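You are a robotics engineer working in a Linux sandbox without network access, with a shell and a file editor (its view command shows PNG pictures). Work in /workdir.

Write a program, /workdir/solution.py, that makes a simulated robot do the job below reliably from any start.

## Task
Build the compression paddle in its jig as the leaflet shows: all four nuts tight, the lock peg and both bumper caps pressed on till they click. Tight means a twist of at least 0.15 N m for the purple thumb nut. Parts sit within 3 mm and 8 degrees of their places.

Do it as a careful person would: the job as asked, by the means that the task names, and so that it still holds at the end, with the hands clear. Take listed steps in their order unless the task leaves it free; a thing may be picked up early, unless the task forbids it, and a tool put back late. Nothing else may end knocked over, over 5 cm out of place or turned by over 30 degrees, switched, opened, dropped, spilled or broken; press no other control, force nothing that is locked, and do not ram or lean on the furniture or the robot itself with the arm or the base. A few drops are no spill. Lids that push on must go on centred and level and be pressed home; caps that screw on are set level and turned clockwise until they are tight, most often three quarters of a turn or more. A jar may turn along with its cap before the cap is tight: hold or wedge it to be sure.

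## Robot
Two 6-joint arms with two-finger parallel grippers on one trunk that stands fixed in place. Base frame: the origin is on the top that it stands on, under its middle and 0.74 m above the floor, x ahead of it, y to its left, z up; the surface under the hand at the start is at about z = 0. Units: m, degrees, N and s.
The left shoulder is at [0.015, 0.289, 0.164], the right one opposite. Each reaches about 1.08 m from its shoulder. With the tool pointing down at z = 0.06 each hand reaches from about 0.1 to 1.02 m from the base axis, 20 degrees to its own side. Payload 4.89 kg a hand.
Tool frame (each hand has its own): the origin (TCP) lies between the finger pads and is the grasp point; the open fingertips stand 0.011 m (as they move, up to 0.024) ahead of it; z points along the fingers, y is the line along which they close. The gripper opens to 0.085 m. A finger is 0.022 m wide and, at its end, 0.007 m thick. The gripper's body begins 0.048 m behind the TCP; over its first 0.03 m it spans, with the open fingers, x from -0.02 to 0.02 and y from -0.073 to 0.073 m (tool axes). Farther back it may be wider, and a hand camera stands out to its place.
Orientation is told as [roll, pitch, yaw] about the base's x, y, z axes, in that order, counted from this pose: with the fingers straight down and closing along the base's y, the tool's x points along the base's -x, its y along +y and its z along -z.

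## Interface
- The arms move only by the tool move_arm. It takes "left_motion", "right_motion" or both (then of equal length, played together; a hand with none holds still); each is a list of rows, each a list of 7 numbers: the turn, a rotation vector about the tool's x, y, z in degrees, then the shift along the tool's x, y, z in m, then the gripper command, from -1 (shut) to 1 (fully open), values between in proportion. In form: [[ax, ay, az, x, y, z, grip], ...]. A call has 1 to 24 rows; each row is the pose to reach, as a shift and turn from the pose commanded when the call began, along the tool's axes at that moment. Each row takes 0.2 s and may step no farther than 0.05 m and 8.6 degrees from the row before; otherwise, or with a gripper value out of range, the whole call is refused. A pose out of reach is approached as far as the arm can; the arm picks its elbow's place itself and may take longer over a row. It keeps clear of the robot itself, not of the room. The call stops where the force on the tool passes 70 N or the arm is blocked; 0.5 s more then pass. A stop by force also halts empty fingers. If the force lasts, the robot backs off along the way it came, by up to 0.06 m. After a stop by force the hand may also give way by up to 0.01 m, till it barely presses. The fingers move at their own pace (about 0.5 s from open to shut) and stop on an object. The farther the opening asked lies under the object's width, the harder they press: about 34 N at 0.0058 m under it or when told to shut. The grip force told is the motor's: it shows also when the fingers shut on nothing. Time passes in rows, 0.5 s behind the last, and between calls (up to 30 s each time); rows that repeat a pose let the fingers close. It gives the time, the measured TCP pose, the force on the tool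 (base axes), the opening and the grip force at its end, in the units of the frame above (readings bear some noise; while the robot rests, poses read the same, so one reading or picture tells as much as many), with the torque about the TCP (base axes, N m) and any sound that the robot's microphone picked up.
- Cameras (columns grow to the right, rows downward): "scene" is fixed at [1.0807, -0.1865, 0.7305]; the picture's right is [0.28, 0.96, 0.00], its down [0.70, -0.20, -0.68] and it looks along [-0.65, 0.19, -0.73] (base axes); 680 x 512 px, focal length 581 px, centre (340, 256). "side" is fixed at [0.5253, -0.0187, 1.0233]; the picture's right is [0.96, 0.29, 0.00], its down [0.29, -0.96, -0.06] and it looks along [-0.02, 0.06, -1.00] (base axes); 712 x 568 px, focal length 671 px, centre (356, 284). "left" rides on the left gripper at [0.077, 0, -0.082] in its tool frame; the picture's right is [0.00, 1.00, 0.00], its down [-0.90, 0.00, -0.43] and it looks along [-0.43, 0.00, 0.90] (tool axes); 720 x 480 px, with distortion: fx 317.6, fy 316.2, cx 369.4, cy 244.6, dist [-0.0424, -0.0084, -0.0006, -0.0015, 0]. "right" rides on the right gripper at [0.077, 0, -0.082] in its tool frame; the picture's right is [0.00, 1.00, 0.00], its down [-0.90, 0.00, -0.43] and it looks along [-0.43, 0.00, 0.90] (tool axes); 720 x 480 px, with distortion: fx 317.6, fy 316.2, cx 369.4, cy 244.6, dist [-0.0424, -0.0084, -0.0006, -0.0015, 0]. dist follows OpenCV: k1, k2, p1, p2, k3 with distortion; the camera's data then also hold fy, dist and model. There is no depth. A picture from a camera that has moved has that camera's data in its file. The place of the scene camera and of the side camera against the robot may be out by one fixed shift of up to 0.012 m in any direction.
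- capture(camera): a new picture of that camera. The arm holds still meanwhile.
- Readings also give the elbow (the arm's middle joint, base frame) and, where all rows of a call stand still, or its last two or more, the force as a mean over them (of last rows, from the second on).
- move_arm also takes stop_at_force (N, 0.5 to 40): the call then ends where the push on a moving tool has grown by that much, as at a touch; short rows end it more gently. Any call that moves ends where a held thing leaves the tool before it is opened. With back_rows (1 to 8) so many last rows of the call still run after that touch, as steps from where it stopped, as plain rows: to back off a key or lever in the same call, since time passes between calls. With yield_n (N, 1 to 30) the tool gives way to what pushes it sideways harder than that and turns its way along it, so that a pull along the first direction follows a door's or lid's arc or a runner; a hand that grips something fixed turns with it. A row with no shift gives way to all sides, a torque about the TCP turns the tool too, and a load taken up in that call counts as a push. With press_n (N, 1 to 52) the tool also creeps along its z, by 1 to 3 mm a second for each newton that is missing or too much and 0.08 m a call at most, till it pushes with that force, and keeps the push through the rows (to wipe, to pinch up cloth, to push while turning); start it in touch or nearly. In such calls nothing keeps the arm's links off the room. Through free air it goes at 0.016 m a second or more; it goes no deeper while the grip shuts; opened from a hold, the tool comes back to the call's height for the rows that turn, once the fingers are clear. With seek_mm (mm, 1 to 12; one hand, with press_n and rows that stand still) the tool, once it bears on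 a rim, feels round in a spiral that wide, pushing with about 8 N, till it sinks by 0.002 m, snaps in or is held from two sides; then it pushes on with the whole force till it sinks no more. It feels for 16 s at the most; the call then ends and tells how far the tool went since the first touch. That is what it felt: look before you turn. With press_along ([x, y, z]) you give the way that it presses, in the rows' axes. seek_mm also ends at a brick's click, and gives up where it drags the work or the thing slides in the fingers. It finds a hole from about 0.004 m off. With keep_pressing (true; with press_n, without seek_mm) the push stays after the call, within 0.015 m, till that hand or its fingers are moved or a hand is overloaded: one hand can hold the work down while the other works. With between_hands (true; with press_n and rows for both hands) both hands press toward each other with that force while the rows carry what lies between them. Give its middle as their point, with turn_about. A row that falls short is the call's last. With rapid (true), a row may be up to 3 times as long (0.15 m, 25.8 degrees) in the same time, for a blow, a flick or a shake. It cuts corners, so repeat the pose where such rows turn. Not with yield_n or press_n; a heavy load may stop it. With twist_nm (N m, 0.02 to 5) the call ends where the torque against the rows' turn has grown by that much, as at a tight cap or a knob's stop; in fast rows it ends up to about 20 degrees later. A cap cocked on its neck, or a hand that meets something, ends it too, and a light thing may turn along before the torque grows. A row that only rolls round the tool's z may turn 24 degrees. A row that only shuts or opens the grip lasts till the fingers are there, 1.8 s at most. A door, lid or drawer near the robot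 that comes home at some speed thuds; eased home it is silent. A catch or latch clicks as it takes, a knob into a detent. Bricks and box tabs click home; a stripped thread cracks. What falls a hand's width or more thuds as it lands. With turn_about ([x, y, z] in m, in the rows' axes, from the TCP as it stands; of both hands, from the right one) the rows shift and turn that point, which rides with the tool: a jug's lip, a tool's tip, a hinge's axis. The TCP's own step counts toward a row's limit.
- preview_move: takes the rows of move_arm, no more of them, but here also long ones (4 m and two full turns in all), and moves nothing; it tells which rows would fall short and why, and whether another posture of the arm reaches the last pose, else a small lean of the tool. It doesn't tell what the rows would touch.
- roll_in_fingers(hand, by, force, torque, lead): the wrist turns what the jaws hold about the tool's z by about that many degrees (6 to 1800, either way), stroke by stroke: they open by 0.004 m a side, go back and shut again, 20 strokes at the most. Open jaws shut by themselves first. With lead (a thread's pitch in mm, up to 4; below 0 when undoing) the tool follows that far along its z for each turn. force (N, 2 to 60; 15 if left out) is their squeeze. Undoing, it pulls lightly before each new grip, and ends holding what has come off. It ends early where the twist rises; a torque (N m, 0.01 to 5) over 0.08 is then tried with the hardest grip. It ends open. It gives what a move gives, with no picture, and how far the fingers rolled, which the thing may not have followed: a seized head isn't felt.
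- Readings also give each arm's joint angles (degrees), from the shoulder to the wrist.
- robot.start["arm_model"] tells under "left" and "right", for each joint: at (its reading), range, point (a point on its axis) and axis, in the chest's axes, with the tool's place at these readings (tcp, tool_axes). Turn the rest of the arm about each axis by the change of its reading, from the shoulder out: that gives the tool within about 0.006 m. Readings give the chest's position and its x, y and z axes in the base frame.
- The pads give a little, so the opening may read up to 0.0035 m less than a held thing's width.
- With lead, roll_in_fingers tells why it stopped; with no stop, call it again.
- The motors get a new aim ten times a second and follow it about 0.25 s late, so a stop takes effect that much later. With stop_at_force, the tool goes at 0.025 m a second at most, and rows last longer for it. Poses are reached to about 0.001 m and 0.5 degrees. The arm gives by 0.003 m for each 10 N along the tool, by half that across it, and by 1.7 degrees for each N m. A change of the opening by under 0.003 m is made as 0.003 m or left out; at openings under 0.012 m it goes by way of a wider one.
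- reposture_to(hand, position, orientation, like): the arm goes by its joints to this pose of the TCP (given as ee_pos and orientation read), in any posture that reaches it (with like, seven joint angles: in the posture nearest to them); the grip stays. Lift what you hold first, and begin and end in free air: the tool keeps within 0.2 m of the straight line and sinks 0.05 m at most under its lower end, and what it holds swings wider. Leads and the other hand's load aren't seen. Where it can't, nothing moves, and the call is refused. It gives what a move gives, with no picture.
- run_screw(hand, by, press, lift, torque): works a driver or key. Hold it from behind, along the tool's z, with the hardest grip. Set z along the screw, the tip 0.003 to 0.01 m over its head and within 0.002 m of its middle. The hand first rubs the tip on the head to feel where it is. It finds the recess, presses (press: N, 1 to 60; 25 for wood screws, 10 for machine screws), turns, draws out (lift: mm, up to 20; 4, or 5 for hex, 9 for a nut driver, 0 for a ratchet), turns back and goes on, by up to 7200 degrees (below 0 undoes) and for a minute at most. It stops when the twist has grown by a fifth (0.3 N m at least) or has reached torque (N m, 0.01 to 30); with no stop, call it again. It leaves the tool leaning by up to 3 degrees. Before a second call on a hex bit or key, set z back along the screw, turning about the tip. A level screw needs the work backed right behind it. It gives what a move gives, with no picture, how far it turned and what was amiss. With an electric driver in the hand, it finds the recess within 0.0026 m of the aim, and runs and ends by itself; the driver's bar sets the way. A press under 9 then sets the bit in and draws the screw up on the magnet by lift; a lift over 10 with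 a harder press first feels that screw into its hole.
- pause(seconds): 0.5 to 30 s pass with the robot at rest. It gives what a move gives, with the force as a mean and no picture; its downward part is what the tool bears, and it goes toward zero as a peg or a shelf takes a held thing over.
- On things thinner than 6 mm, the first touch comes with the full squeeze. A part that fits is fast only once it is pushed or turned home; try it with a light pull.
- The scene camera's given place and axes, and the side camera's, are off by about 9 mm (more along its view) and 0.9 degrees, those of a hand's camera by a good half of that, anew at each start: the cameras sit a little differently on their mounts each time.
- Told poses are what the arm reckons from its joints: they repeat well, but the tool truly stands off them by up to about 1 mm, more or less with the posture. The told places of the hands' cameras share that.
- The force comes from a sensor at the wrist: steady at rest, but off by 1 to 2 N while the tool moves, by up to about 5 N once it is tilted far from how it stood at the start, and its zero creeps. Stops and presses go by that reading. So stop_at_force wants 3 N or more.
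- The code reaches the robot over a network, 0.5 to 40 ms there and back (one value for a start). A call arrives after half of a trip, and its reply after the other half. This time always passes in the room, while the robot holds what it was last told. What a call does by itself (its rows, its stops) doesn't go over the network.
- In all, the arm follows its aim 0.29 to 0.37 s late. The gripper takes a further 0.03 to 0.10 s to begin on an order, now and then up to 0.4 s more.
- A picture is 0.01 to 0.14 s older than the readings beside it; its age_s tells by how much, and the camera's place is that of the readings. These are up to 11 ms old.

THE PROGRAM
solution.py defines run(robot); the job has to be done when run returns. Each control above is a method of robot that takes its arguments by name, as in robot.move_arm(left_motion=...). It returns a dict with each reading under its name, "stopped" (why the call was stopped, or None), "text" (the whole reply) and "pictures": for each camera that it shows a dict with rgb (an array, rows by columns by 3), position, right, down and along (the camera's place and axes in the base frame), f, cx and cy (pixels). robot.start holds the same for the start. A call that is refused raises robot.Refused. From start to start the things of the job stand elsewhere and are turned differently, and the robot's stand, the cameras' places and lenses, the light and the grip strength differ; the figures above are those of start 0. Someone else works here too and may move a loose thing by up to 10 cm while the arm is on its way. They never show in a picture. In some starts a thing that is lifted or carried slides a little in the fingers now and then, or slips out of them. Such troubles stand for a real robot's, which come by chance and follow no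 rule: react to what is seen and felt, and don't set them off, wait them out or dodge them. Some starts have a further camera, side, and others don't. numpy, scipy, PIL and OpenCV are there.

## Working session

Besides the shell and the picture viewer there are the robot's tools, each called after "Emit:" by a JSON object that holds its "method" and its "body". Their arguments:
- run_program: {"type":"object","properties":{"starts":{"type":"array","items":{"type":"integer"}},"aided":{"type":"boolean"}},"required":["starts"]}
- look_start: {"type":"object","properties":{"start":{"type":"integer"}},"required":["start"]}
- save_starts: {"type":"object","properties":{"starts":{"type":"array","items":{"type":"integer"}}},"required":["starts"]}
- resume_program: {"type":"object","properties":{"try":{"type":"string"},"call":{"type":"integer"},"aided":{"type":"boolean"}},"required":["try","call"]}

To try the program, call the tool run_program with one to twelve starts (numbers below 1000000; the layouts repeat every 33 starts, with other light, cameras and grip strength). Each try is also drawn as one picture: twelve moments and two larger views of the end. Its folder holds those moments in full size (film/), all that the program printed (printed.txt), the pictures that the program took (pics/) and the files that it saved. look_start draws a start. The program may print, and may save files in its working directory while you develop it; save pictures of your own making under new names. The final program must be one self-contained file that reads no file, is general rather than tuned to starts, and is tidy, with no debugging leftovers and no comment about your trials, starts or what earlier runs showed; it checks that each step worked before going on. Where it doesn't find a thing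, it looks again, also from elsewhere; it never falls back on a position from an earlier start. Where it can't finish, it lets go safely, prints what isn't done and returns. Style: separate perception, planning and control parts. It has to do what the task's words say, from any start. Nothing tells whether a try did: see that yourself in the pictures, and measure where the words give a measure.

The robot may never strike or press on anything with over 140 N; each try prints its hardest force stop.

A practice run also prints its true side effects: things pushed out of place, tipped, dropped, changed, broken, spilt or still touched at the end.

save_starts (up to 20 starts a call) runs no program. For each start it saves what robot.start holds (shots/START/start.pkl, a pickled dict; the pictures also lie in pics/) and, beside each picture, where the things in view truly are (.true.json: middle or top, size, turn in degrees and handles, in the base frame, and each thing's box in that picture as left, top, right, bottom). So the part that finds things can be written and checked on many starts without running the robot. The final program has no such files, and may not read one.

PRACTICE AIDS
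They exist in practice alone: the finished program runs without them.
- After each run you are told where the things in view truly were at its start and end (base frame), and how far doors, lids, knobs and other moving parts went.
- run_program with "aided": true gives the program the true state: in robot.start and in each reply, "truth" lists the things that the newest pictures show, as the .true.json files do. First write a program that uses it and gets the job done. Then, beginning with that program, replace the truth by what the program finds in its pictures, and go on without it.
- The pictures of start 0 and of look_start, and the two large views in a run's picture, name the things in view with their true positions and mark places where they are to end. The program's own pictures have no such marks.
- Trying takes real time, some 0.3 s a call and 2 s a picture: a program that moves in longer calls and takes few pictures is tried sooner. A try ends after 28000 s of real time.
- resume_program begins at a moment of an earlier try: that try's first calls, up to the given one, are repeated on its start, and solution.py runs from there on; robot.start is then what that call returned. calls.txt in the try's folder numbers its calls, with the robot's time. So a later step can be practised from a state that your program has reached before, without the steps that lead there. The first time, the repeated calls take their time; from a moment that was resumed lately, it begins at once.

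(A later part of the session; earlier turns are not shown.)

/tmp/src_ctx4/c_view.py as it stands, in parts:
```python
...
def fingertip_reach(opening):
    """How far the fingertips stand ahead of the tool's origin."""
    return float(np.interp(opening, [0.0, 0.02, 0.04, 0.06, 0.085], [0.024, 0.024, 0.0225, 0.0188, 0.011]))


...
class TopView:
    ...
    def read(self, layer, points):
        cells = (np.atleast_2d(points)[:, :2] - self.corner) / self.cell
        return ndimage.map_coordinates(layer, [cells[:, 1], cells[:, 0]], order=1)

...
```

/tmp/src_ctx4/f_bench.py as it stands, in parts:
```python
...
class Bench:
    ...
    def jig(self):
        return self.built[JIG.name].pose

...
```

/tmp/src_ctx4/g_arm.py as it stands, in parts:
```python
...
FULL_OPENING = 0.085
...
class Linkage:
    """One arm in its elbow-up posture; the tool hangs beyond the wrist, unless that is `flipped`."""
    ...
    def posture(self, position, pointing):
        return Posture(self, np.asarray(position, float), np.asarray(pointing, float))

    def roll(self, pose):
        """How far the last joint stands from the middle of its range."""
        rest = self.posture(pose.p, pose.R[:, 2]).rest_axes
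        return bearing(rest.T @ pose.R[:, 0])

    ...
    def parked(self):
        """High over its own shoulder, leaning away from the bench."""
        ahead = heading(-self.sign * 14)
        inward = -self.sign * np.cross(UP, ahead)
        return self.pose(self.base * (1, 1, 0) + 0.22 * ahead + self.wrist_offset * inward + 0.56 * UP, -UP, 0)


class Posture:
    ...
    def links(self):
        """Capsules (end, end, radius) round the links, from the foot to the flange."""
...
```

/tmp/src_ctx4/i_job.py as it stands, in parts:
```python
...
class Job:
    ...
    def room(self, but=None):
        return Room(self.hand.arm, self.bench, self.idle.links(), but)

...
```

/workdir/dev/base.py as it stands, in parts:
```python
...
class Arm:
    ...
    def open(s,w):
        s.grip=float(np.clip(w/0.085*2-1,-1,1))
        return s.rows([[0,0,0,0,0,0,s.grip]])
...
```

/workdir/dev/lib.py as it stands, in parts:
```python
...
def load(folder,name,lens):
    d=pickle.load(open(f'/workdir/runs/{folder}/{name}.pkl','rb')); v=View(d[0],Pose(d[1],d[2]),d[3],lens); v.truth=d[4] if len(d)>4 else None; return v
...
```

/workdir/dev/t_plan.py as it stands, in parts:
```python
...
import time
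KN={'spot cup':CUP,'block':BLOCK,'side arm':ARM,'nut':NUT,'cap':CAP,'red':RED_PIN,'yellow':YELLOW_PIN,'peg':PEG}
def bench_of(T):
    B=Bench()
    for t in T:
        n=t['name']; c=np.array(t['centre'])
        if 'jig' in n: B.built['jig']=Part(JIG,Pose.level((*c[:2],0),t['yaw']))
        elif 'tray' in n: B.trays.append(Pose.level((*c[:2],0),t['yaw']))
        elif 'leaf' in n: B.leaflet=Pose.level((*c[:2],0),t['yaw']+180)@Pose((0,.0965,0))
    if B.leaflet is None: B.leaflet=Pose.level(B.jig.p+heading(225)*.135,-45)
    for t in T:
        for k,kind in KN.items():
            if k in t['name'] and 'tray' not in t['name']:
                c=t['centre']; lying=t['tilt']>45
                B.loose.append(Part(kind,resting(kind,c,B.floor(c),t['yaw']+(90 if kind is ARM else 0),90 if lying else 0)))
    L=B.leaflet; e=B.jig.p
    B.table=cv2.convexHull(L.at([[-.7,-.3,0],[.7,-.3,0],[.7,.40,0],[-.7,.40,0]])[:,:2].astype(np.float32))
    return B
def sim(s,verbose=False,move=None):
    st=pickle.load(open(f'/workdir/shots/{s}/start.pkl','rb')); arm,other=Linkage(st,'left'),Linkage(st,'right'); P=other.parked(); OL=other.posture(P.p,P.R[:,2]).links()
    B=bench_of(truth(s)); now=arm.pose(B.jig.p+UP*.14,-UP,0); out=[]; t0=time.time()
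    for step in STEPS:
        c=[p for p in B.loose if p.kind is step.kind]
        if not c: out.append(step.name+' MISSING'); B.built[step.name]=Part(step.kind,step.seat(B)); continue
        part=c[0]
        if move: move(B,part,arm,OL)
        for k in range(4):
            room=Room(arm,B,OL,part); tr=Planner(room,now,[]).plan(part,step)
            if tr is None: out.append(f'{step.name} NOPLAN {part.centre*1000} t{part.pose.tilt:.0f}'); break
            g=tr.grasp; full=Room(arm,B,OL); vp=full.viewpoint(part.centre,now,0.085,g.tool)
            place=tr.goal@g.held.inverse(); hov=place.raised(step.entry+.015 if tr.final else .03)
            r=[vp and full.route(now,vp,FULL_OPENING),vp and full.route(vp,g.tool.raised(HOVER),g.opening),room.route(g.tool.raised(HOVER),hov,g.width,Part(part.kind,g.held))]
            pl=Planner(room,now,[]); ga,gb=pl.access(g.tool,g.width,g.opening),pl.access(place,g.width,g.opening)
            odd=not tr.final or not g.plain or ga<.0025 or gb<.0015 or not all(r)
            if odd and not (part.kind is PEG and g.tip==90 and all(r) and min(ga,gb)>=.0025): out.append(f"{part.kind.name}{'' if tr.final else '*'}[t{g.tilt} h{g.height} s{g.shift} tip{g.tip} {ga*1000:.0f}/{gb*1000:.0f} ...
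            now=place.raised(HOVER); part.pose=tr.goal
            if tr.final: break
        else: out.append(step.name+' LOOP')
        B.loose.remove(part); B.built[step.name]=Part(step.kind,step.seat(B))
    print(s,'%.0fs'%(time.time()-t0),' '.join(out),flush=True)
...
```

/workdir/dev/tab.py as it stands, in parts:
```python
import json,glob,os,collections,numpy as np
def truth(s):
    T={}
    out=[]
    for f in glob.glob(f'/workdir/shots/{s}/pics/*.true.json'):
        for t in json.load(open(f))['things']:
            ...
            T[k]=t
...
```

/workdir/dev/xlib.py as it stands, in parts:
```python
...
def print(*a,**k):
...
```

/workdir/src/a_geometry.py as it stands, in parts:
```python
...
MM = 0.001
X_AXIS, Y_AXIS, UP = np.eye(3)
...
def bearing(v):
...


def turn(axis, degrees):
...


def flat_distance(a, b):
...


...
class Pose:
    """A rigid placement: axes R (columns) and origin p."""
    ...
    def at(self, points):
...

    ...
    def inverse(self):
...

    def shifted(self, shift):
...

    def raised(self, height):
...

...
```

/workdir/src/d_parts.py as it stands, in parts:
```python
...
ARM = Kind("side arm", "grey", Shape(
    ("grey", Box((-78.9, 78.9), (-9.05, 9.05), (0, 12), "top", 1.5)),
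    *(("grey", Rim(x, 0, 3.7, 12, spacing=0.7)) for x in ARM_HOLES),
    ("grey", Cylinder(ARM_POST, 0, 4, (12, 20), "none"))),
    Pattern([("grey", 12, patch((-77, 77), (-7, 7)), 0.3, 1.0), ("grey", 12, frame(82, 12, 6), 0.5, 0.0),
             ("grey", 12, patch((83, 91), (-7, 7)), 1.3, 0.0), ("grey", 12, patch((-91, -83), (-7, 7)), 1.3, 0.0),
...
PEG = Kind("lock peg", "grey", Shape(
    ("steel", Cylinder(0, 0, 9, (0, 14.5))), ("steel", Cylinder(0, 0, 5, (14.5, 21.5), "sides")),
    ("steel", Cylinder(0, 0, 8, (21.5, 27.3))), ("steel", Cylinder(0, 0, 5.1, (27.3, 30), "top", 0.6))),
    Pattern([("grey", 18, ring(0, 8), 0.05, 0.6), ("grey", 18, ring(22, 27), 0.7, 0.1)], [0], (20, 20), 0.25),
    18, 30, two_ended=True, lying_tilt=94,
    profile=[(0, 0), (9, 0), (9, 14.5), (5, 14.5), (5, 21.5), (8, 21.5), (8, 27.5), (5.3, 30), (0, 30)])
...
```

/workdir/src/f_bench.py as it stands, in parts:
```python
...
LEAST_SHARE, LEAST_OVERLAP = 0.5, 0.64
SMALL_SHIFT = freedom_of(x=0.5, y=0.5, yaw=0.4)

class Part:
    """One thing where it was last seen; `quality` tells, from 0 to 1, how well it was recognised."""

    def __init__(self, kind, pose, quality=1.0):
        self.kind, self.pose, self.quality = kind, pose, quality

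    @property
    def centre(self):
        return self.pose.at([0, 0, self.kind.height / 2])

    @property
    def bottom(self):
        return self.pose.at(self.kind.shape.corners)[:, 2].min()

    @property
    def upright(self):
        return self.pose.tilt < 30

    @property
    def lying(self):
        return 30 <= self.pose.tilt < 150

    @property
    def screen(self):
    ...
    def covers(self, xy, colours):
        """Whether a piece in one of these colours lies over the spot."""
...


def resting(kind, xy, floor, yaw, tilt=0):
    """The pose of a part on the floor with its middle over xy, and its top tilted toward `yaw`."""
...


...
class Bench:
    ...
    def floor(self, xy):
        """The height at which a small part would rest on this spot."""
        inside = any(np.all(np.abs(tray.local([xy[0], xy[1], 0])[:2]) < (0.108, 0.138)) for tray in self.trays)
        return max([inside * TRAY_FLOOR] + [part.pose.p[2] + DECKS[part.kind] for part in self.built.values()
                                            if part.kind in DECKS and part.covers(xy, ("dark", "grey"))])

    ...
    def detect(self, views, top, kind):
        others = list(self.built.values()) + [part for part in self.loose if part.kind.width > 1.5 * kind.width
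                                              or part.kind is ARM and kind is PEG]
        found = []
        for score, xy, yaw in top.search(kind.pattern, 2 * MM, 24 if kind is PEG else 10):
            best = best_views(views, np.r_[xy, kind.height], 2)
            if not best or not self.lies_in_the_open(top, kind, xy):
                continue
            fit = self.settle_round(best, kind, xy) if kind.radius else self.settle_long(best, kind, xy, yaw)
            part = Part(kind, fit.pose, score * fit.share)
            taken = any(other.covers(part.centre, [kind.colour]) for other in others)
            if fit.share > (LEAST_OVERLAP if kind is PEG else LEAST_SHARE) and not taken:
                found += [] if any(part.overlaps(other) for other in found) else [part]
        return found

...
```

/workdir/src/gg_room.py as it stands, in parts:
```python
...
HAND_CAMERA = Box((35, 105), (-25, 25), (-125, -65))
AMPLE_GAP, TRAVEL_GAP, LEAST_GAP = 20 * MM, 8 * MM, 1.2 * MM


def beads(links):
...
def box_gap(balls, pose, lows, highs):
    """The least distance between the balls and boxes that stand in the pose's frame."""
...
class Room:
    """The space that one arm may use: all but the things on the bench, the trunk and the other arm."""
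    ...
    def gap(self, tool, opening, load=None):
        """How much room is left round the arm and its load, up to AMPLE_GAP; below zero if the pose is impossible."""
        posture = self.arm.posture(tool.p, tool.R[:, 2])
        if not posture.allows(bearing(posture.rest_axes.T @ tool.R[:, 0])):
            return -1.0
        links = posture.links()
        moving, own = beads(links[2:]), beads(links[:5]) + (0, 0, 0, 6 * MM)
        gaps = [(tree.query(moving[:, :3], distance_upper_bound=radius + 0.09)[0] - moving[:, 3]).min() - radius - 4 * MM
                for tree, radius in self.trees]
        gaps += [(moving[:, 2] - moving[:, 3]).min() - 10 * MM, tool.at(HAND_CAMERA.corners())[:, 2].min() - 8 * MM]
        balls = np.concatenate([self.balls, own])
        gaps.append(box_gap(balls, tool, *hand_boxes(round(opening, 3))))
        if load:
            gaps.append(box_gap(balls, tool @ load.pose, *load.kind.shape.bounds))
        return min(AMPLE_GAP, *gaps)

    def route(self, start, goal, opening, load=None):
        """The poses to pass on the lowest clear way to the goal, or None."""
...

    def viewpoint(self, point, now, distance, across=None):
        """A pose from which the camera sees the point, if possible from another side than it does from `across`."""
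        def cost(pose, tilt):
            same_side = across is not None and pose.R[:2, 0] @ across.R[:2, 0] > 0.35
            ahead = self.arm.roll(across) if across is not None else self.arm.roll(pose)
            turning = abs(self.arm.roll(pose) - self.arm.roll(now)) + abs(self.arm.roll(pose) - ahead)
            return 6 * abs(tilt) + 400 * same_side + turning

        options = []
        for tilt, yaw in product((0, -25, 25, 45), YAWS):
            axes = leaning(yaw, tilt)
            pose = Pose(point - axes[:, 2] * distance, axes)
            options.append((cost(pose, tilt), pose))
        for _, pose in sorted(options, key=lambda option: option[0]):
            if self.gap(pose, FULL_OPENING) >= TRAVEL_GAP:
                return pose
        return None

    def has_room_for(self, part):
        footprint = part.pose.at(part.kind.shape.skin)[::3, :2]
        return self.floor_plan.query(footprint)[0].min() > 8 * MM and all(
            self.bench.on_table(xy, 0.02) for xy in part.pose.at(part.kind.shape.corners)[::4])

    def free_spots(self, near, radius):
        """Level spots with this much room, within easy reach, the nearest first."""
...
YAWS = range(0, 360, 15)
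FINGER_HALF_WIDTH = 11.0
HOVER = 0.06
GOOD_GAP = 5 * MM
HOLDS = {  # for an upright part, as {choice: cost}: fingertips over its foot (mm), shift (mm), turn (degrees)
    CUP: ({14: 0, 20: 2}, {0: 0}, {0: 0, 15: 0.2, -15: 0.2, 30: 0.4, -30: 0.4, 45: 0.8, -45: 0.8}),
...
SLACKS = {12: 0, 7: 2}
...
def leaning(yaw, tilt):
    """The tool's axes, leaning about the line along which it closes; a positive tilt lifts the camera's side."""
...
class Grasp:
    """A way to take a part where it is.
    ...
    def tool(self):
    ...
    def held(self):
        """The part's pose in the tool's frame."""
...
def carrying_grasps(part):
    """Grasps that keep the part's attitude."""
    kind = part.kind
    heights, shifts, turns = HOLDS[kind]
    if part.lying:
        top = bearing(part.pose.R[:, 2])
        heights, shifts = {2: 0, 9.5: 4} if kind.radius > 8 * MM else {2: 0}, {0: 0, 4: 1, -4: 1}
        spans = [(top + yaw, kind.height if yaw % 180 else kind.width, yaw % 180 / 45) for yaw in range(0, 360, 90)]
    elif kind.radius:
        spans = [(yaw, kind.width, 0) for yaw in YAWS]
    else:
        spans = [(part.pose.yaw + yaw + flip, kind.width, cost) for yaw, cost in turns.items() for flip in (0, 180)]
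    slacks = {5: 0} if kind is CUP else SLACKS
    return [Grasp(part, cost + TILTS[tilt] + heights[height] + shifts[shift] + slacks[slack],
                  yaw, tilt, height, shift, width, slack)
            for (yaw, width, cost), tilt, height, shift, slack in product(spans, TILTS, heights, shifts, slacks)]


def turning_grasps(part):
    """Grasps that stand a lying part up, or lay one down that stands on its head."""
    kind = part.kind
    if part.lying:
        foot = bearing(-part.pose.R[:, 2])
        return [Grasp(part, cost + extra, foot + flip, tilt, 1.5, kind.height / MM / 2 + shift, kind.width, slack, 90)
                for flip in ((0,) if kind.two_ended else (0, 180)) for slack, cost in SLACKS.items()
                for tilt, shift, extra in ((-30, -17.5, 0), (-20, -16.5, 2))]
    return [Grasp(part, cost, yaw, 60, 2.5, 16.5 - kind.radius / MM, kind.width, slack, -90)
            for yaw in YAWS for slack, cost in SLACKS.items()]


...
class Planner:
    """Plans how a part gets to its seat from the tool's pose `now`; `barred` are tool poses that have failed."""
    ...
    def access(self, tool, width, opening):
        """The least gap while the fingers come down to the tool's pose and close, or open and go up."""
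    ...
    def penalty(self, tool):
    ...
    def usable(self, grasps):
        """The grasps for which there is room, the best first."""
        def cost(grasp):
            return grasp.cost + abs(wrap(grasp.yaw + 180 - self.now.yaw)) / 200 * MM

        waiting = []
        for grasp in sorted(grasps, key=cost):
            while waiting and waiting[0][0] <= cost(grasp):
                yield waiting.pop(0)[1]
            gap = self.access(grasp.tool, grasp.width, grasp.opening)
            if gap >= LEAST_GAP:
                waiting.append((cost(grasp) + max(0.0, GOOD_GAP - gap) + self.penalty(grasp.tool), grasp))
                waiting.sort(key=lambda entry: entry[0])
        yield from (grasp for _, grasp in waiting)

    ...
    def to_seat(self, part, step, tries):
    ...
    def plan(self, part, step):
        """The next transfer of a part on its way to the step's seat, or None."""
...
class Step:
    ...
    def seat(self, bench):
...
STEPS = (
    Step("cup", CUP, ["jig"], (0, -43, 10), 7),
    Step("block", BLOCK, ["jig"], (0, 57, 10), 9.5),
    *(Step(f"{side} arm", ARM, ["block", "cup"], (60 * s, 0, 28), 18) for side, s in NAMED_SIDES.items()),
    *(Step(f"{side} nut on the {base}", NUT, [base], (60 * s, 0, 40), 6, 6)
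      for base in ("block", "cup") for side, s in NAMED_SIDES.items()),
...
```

```bash
cd /workdir && python3 - <<'E'
p='/workdir/src/f_bench.py'; s=open(p).read()
s=s.replace("taken = any(other.covers(part.centre, [kind.colour]) for other in others)","taken = any(other.covers(part.centre, NEUTRALS if kind is PEG else [kind.colour]) for other in others)")
s=s.replace('part.covers(xy, ("dark", "grey"))','part.covers(xy, NEUTRALS)')
s=s.replace('SMALL_SHIFT = ','NEUTRALS = ("dark", "grey")\nSMALL_SHIFT = ',1)
open(p,'w').write(s)

p='/workdir/src/gg_room.py'; s=open(p).read()
s=s.replace('''            gaps.append(box_gap(balls, tool @ load.pose, *load.kind.shape.bounds))''','''            gaps += [box_gap(balls, (tool @ load.pose).raised(-sag), *load.kind.shape.bounds) for sag in (0, SLIDE)]''')
s=s.replace('''AMPLE_GAP, TRAVEL_GAP, LEAST_GAP = 20 * MM, 8 * MM, 1.2 * MM
''','''AMPLE_GAP, TRAVEL_GAP, LEAST_GAP = 20 * MM, 8 * MM, 1.2 * MM
SLIDE = 6 * MM  # room is kept for a load that slides down in the fingers
''')
a=s.index('    def viewpoint('); b=s.index('    def has_room_for')
s=s[:a]+'''    def viewpoint(self, point, now, distance, earlier, then=None):
        """A pose from which the camera sees the point, from another side than in the `earlier` poses or `then`."""
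        def cost(pose, tilt):
            alike = sum(weight for other, weight in others if pose.R[:2, 0] @ other.R[:2, 0] > 0.35)
            turning = sum(abs(self.arm.roll(pose) - self.arm.roll(end)) for end in (now, then) if end)
            return 6 * abs(tilt) + 400 * alike + turning

        others = [(pose, 0.6 ** age) for age, pose in enumerate(reversed(earlier + [then] * bool(then)))]
        options = []
        for tilt, yaw in product((0, -25, 25, 45), YAWS):
            axes = leaning(yaw, tilt)
            pose = Pose(point - axes[:, 2] * distance, axes)
            options.append((cost(pose, tilt), pose))
        for _, pose in sorted(options, key=lambda option: option[0]):
            if self.gap(pose, FULL_OPENING) >= TRAVEL_GAP:
                return pose
        return None

'''+s[b:]
s=s.replace('''GOOD_GAP = 5 * MM
''','''GOOD_GAP, GOOD_BITE, LEAST_BITE = 5 * MM, 6 * MM, -2 * MM
''')
s=s.replace('''    @property
    def plain(self):''','''    @property
    def bite(self):
        """How far within the edge of the pads a round part is pressed."""
        if not self.part.kind.radius:
            return GOOD_BITE
        across, _, ahead = self.held.at(np.outer(self.part.kind.waist, UP)).T
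        return np.minimum(FINGER_HALF_WIDTH * MM - np.abs(across), fingertip_reach(self.width) - ahead).max()

    @property
    def plain(self):''')
s=s.replace('''        heights, shifts = {2: 0, 9.5: 4} if kind.radius > 8 * MM else {2: 0}, {0: 0, 4: 1, -4: 1}''','''        heights, shifts = {2: 0, 9.5: 4}, {0: 0, 4: 0.5, -4: 0.5, 7: 1, -7: 1}''')
s=s.replace('''        return [Grasp(part, cost + extra, foot + flip, tilt, 1.5, kind.height / MM / 2 + shift, kind.width, slack, 90)
                for flip in ((0,) if kind.two_ended else (0, 180)) for slack, cost in SLACKS.items()
                for tilt, shift, extra in ((-30, -17.5, 0), (-20, -16.5, 2))]''','''        return [Grasp(part, cost + extra, foot + flip, tilt, 1.5, kind.height / MM / 2 + shift, kind.width, slack, tip)
                for flip, tip in [(0, part.pose.tilt)] + [(180, 90)] * (not kind.two_ended)
                for tilt, shift, extra in ((-30, -17.5, 0), (-30, -13.5, 3), (-20, -16.5, 2), (-20, -13, 5))
                for slack, cost in SLACKS.items()]''')
s=s.replace('''            gap = self.access(grasp.tool, grasp.width, grasp.opening)
            if gap >= LEAST_GAP:
                waiting.append((cost(grasp) + max(0.0, GOOD_GAP - gap) + self.penalty(grasp.tool), grasp))
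''','''            if grasp.bite > LEAST_BITE and (gap := self.access(grasp.tool, grasp.width, grasp.opening)) >= LEAST_GAP:
                risk = max(0.0, GOOD_GAP - gap) + 2 * max(0.0, GOOD_BITE - grasp.bite) + self.penalty(grasp.tool)
                waiting.append((cost(grasp) + risk, grasp))
''')
open(p,'w').write(s)
p='/workdir/dev/t_plan.py'; s=open(p).read()
s=s.replace("90 if lying else 0)))","kind.lying_tilt if lying else 0)))").replace("0.085,g.tool)","0.085,[],g.tool)").replace("g.tip==90","g.tip>89").replace("tip{g.tip} ","tip{g.tip:.0f} b{g.bite*1000:.0f} ")
s=s.replace("B.loose.append(Part(kind,resting(kind,c,B.floor(c),t['yaw']+(90 if kind is ARM else 0)","B.loose.append(Part(kind,resting(kind,np.array(c),B.floor(c),t['yaw']+(90 if kind is ARM else 0)")
open(p,'w').write(s)
E
cd dev; (python3 t_plan.py $(seq 0 2 32) > /tmp/o1 2>&1 & python3 t_plan.py $(seq 1 2 31) > /tmp/o2 2>&1; wait); cat /tmp/o1 /tmp/o2 | sort -n | sed 's/side arm/arm/g; s/lock //g' | cut -c1-330
```

```text
0 10s arm*[t0 h2.5 s0 tip0 b6 20/20] nut*[t15 h3 s0 tip0 b8 7/20] nut*[t15 h3 s0 tip0 b8 20/20] red pin*[t-30 h1.5 s-5.5 tip90 b3 5/11] peg*[t15 h2 s-4 tip0 b6 20/20] cap*[t15 h3 s0 tip0 b7 6/20] cap*[t0 h3 s-5 tip0 b6 5/20]
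1 14s cup[t-15 h14 s0 tip0 b6 16/7] peg[t0 h5 s0 tip0 b9 13/5] NOROUTE[True, True, False] cap*[t-15 h3 s0 tip0 b7 13/20] cap*[t-30 h3 s-5 tip0 b4 3/20]
2 12s nut*[t0 h3 s4 tip0 b7 15/20] nut*[t15 h3 s0 tip0 b8 20/20] cap*[t0 h9.5 s0 tip0 b3 1/20]
3 8s arm[t0 h2.5 s18 tip0 b6 3/16] nut*[t15 h3 s0 tip0 b8 20/20] cap*[t-15 h3 s0 tip0 b7 20/20] cap*[t0 h3 s-5 tip0 b6 3/20]
4 8s arm[t15 h2.5 s0 tip0 b6 19/9] arm*[t0 h2.5 s0 tip0 b6 20/20] arm[t15 h2.5 s0 tip0 b6 20/7] peg*[t0 h2 s0 tip0 b7 20/20]
5 7s cup[t-15 h14 s0 tip0 b6 11/7] nut*[t15 h3 s0 tip0 b8 13/20] peg*[t15 h2 s0 tip0 b6 15/20]
6 9s nut*[t15 h3 s0 tip0 b8 20/20] yellow pin[t0 h14 s0 tip0 b9 2/3] peg*[t30 h2 s-4 tip0 b5 12/20] cap*[t-15 h3 s5 tip0 b5 4/20]
7 12s nut*[t15 h3 s0 tip0 b8 20/20] peg*[t0 h2 s0 tip0 b7 20/20] peg*[t0 h2 s0 tip0 b7 20/20] peg*[t0 h2 s0 tip0 b7 20/20] peg*[t0 h2 s0 tip0 b7 20/20] peg LOOP cap*[t-30 h3 s0 tip0 b6 20/20]
8 8s arm[t0 h2.5 s-18 tip0 b6 9/2] nut*[t-15 h3 s0 tip0 b8 9/20] nut*[t15 h3 s0 tip0 b8 6/20] peg*[t0 h2 s-4 tip0 b7 7/20] cap*[t0 h3 s-5 tip0 b6 7/20]
9 12s nut*[t15 h3 s0 tip0 b8 20/20] nut*[t15 h3 s0 tip0 b8 20/20] peg*[t0 h2 s4 tip0 b7 20/20] cap*[t30 h3 s5 tip0 b4 3/20]
10 9s nut*[t15 h3 s0 tip0 b8 20/20] peg*[t0 h2 s0 tip0 b7 20/20] cap*[t15 h3 s0 tip0 b7 20/20]
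11 7s cup[t15 h14 s0 tip0 b6 20/7] nut*[t15 h3 s0 tip0 b8 17/20] peg*[t-15 h2 s0 tip0 b6 20/20] cap*[t-15 h3 s0 tip0 b7 19/20]
12 9s nut*[t15 h3 s0 tip0 b8 20/20] nut*[t15 h3 s0 tip0 b8 20/20] peg*[t0 h2 s0 tip0 b7 20/20] cap*[t15 h3 s0 tip0 b7 18/20]
13 8s nut*[t15 h3 s0 tip0 b8 20/20] peg*[t0 h2 s0 tip0 b7 20/4] cap*[t-15 h3 s0 tip0 b7 20/20]
14 7s nut*[t15 h3 s0 tip0 b8 20/20] peg*[t15 h2 s0 tip0 b6 20/20] cap*[t-15 h3 s0 tip0 b7 20/20]
15 13s nut*[t-15 h3 s0 tip0 b8 20/20] nut*[t15 h3 s0 tip0 b8 20/20] peg*[t15 h2 s0 tip0 b6 20/20] peg*[t0 h2 s0 tip0 b7 20/20] peg*[t0 h2 s0 tip0 b7 20/20] peg*[t0 h2 s0 tip0 b7 20/20] peg LOOP cap*[t-15 h3 s0 tip0 b7 5/20] cap[t0 h3 s0 tip0 b10 2/3]
16 8s nut*[t-15 h3 s0 tip0 b8 20/14] nut*[t30 h3 s0 tip0 b7 16/20] cap[t0 h3 s0 tip0 b10 2/3]
17 8s nut*[t0 h3 s4 tip0 b7 20/20] peg*[t15 h2 s0 tip0 b6 20/20] cap*[t30 h3 s0 tip0 b6 20/20]
18 9s nut*[t0 h3 s4 tip0 b7 20/20] nut*[t15 h3 s0 tip0 b8 5/20] cap*[t15 h3 s0 tip0 b7 20/20]
19 11s nut*[t0 h3 s4 tip0 b7 20/20] yellow pin[t0 h14 s0 tip0 b9 2/3] peg*[t15 h2 s0 tip0 b6 20/20] cap*[t15 h3 s0 tip0 b7 20/20] cap[t0 h3 s0 tip0 b10 2/3]
20 10s nut*[t15 h3 s0 tip0 b8 19/16] peg*[t15 h2 s7 tip0 b6 20/20] cap*[t-30 h3 s0 tip0 b6 2/20]
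21 10s nut*[t15 h3 s0 tip0 b8 20/20] peg*[t0 h2 s0 tip0 b7 20/4] cap*[t30 h3 s0 tip0 b6 20/20]
22 14s cup[t-15 h14 s0 tip0 b6 7/7] nut*[t15 h3 s0 tip0 b8 20/20] peg*[t0 h2 s0 tip0 b7 20/20] peg*[t0 h2 s0 tip0 b7 20/20] peg*[t0 h2 s0 tip0 b7 20/20] peg*[t0 h2 s0 tip0 b7 20/20] peg LOOP cap*[t-30 h3 s0 tip0 b6 20/20] cap*[t0 h3 s5 tip0 b6 3/20]
23 11s nut*[t15 h3 s0 tip0 b8 20/20] nut*[t15 h3 s0 tip0 b8 20/20] peg*[t0 h2 s0 tip0 b7 20/20] cap*[t15 h3 s0 tip0 b7 7/20]
24 7s nut*[t15 h3 s0 tip0 b8 20/20] cap*[t15 h3 s0 tip0 b7 11/20]
25 8s nut*[t-15 h3 s0 tip0 b8 10/20]
26 9s nut*[t15 h3 s0 tip0 b8 20/20] nut*[t15 h3 s0 tip0 b8 20/20] cap*[t0 h3 s-5 tip0 b6 2/20] cap*[t0 h3 s5 tip0 b6 4/20]
27 9s nut*[t15 h3 s0 tip0 b8 20/18] nut*[t-15 h3 s0 tip0 b8 20/20] peg*[t0 h2 s0 tip0 b7 20/20] cap*[t-30 h3 s0 tip0 b6 20/20]
28 7s cap*[t15 h3 s0 tip0 b7 20/20]
29 8s nut*[t15 h3 s0 tip0 b8 20/20] cap*[t30 h3 s0 tip0 b6 20/20]
30 13s nut*[t15 h3 s0 tip0 b8 20/20] peg*[t0 h2 s0 tip0 b7 20/20] peg*[t0 h2 s0 tip0 b7 20/20] peg*[t0 h2 s0 tip0 b7 20/20] peg*[t0 h2 s0 tip0 b7 20/20] peg LOOP
31 8s nut*[t15 h3 s0 tip0 b8 20/20] peg*[t15 h2 s-4 tip0 b6 20/20] cap*[t-15 h3 s0 tip0 b7 20/20]
32 17s nut*[t15 h3 s0 tip0 b8 8/20] peg*[t-15 h2 s0 tip0 b6 20/20] peg*[t0 h2 s0 tip0 b7 20/20] peg*[t0 h2 s0 tip0 b7 20/20] peg*[t0 h2 s0 tip0 b7 20/20] peg LOOP cap*[t45 h3 s0 tip0 b7 1/18] cap*[t0 h3 s5 tip0 b6 4/20]
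```

```bash
cd /workdir/dev && cat > t_why3.py <<'E'
from t_plan import *
import collections
s=int(sys.argv[1]); st=pickle.load(open(f'/workdir/shots/{s}/start.pkl','rb')); arm,other=Linkage(st,'left'),Linkage(st,'right'); P=other.parked(); OL=other.posture(P.p,P.R[:,2]).links()
B=bench_of(truth(s)); now=arm.pose(B.jig.p+UP*.14,-UP,0)
for step in STEPS[:10]:
    B.loose.remove([p for p in B.loose if p.kind is step.kind][0]); B.built[step.name]=Part(step.kind,step.seat(B))
peg=[p for p in B.loose if p.kind is PEG][0]; room=Room(arm,B,OL,peg); pl=Planner(room,now,[]); print(peg.centre,B.jig.p)
for spot in list(islice(room.free_spots(peg.centre,.035),60))[::3]:
    o=[]
    for tilt,h in ((60,.013),(64,.014),(70,.013)):
        o.append([y for y in YAWS if pl.access(Pose(np.r_[spot,B.floor(spot)+h]-leaning(y,tilt)[:,2]*.022,leaning(y,tilt)),.018,.03)>.003])
    print(spot,'r%.2f b%.0f'%(flat_distance(spot,arm.base),bearing(np.r_[spot,0]-arm.base)),o)
E
python3 t_why3.py 7
```

```text
[0.35 0.25 0.01] [ 0.39 -0.02  0.  ]
[0.35 0.24] r0.34 b-31 [[0, 15, 30, 45, 60, 75, 90, 210, 225, 300, 315, 330, 345], [0, 15, 30, 45, 60, 75, 90, 210, 225, 315, 330, 345], [0, 15, 30, 45, 60, 75, 90, 225, 345]]
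[0.32 0.21] r0.33 b-40 [[0, 15, 30, 45, 60, 75, 210, 330, 345], [0, 15, 30, 45, 60, 75, 210, 330, 345], [0, 15, 30, 45, 60, 75, 90]]
[0.28 0.21] r0.31 b-44 [[0, 15, 30, 45, 60, 75, 210, 270, 285, 330, 345], [0, 15, 30, 45, 60, 75, 270, 345], [0, 15, 30, 45, 60, 75, 345]]
[0.28 0.17] r0.33 b-48 [[0, 15, 30, 45, 60, 75, 195, 345], [0, 15, 30, 45, 60, 75, 195, 345], [0, 15, 30, 45, 60, 75]]
[0.28 0.14] r0.36 b-52 [[0, 15, 30, 45, 60, 75], [15, 30, 45, 60, 75], [15, 30, 45, 60, 75]]
[0.21 0.16] r0.30 b-60 [[0, 15, 30, 45, 60, 195, 270, 285, 315, 345], [0, 15, 30, 45, 60, 195, 285, 345], [0, 15, 30, 45, 60]]
[0.21 0.12] r0.33 b-63 [[0, 15, 30, 45, 60, 180, 285], [0, 15, 30, 45, 60, 180], [15, 30, 45, 60]]
[0.32 0.1 ] r0.41 b-51 [[45, 60, 75, 180], [60, 75], [60, 75]]
[0.17 0.1 ] r0.34 b-71 [[0, 15, 30, 45, 300, 345], [0, 15, 30, 45], [15, 30, 45, 60]]
[0.14 0.12] r0.31 b-75 [[0, 15, 30, 45, 180, 300, 315, 330, 345], [0, 15, 30, 45, 180, 300, 330, 345], [0, 15, 30, 45, 180, 300]]
[0.25 0.04] r0.42 b-64 [[45, 60], [45, 60], [60]]
[0.21 0.02] r0.43 b-70 [[45, 60], [45, 60], [45, 60]]
[0.17 0.03] r0.41 b-74 [[15, 30, 45, 60], [30, 45, 60], [30, 45, 60]]
[ 0.21 -0.02] r0.47 b-71 [[60, 75], [60], []]
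[0.13 0.02] r0.41 b-81 [[15, 30, 45], [15, 30, 45], [30, 45]]
[ 0.27 -0.09] r0.55 b-68 [[], [], []]
[ 0.56 -0.14] r0.75 b-48 [[30, 45, 60, 75, 90], [30, 45, 60, 75, 90], [45]]
[ 0.34 -0.17] r0.65 b-64 [[330], [], []]
[ 0.5  -0.21] r0.77 b-55 [[30, 45, 60, 75], [30, 45, 60, 75], [30, 45]]
[ 0.07 -0.17] r0.59 b-90 [[], [], []]
```

```bash
cd /workdir/dev && cat > t_why3.py <<'E'
from t_plan import *
import collections
s=int(sys.argv[1]); st=pickle.load(open(f'/workdir/shots/{s}/start.pkl','rb')); arm,other=Linkage(st,'left'),Linkage(st,'right'); P=other.parked(); OL=other.posture(P.p,P.R[:,2]).links()
B=bench_of(truth(s)); now=arm.pose(B.jig.p+UP*.14,-UP,0)
for step in STEPS[:10]:
    B.loose.remove([p for p in B.loose if p.kind is step.kind][0]); B.built[step.name]=Part(step.kind,step.seat(B))
step=STEPS[10]
peg=[p for p in B.loose if p.kind is PEG][0]
for k in range(3):
  room=Room(arm,B,OL,peg); pl=Planner(room,now,[]); print(peg.centre,bearing(peg.pose.R[:,2]),peg.pose.tilt)
  for grasp in islice(pl.usable(turning_grasps(peg)),1):
    C=collections.Counter(); part=peg; kind=PEG
    for spot in islice(room.free_spots(peg.centre,.035),12):
        for spin in YAWS:
                turned = Part(kind, Pose(R=turn(UP, spin) @ turn(grasp.tool.R[:, 1], grasp.tip) @ part.pose.R))
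                shift = np.r_[spot - turned.centre[:2], B.floor(spot) - turned.bottom]
                rested = Part(kind, turned.pose.shifted(shift)); tool = rested.pose @ grasp.held.inverse()
                if not room.has_room_for(rested): C['room']+=1; continue
                if pl.access(tool, grasp.width, grasp.opening) < 3 * MM: C['acc']+=1; continue
                if not pl.to_seat(rested, step, 6): C['seat']+=1; continue
                if not room.route(grasp.tool.raised(HOVER), tool.raised(HOVER / 2), grasp.width,Part(kind, grasp.held)): C['route']+=1; continue
                C['ok']+=1
    print(grasp.yaw,arm.roll(grasp.tool),grasp.tilt,grasp.shift,C)
  tr=pl.plan(peg,step); print(tr.grasp.tip); peg.pose=tr.goal
E
python3 t_why3.py 7;python3 t_why3.py 22
```

```text
[0.35 0.25 0.01] 122.0 94.0
0
[0.35 0.24 0.01] 106.99999999999999 94.0
-73.00000000000003 81.75841855252236 -20 -1.5 Counter({'acc': 288})
0
[0.35 0.24 0.01] 106.99999999999999 94.0
-73.00000000000003 81.75841855252236 -20 -1.5 Counter({'acc': 288})
0
[0.27 0.17 0.01] 143.0 94.0
0
[0.27 0.17 0.01] -172.0 94.0
8.000000000000009 -43.50311586312937 -20 -1.5 Counter({'acc': 288})
0
[0.27 0.17 0.01] -172.0 94.0
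8.000000000000009 -43.50311586312937 -20 -1.5 Counter({'acc': 288})
0
```

```bash
cd /workdir; ls; wc -l src/*.py dev/*.py | tail -60
```

```text
dev
pics
runs
shots
solution.py
src
start0
    14 src/0_head.py
    85 src/a_geometry.py
   196 src/b_shapes.py
    59 src/bb_colour.py
   156 src/c_view.py
   133 src/d_parts.py
   179 src/e_fit.py
   249 src/f_bench.py
   105 src/g_arm.py
   342 src/gg_room.py
   102 src/h_control.py
   295 src/i_job.py
    42 dev/base.py
    26 dev/cam.py
    13 dev/colstat.py
   107 dev/dims.py
    17 dev/e1.py
    13 dev/e10.py
    50 dev/e11.py
    37 dev/e2.py
    43 dev/e3.py
    34 dev/e4.py
    21 dev/e5.py
    65 dev/e6.py
    14 dev/e7.py
    32 dev/e8.py
    37 dev/e9.py
    60 dev/lib.py
    12 dev/mont.py
     0 dev/none.py
    13 dev/ortho.py
    30 dev/reach.py
    19 dev/reach2.py
    23 dev/t1.py
     9 dev/t_cup.py
    13 dev/t_cup2.py
     8 dev/t_det2.py
    11 dev/t_det3.py
    24 dev/t_detect.py
    20 dev/t_dims.py
    12 dev/t_park.py
     7 dev/t_peg.py
    18 dev/t_peg2.py
    64 dev/t_peg3.py
    15 dev/t_peg4.py
    12 dev/t_ph.py
    44 dev/t_plan.py
    14 dev/t_ring.py
    18 dev/t_survey.py
    23 dev/t_trunk.py
    15 dev/t_trunk2.py
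    10 dev/t_v.py
     6 dev/t_v2.py
     8 dev/t_v3.py
    23 dev/t_why.py
    15 dev/t_why2.py
    24 dev/t_why3.py
    20 dev/tab.py
    87 dev/xlib.py
  3143 total
```

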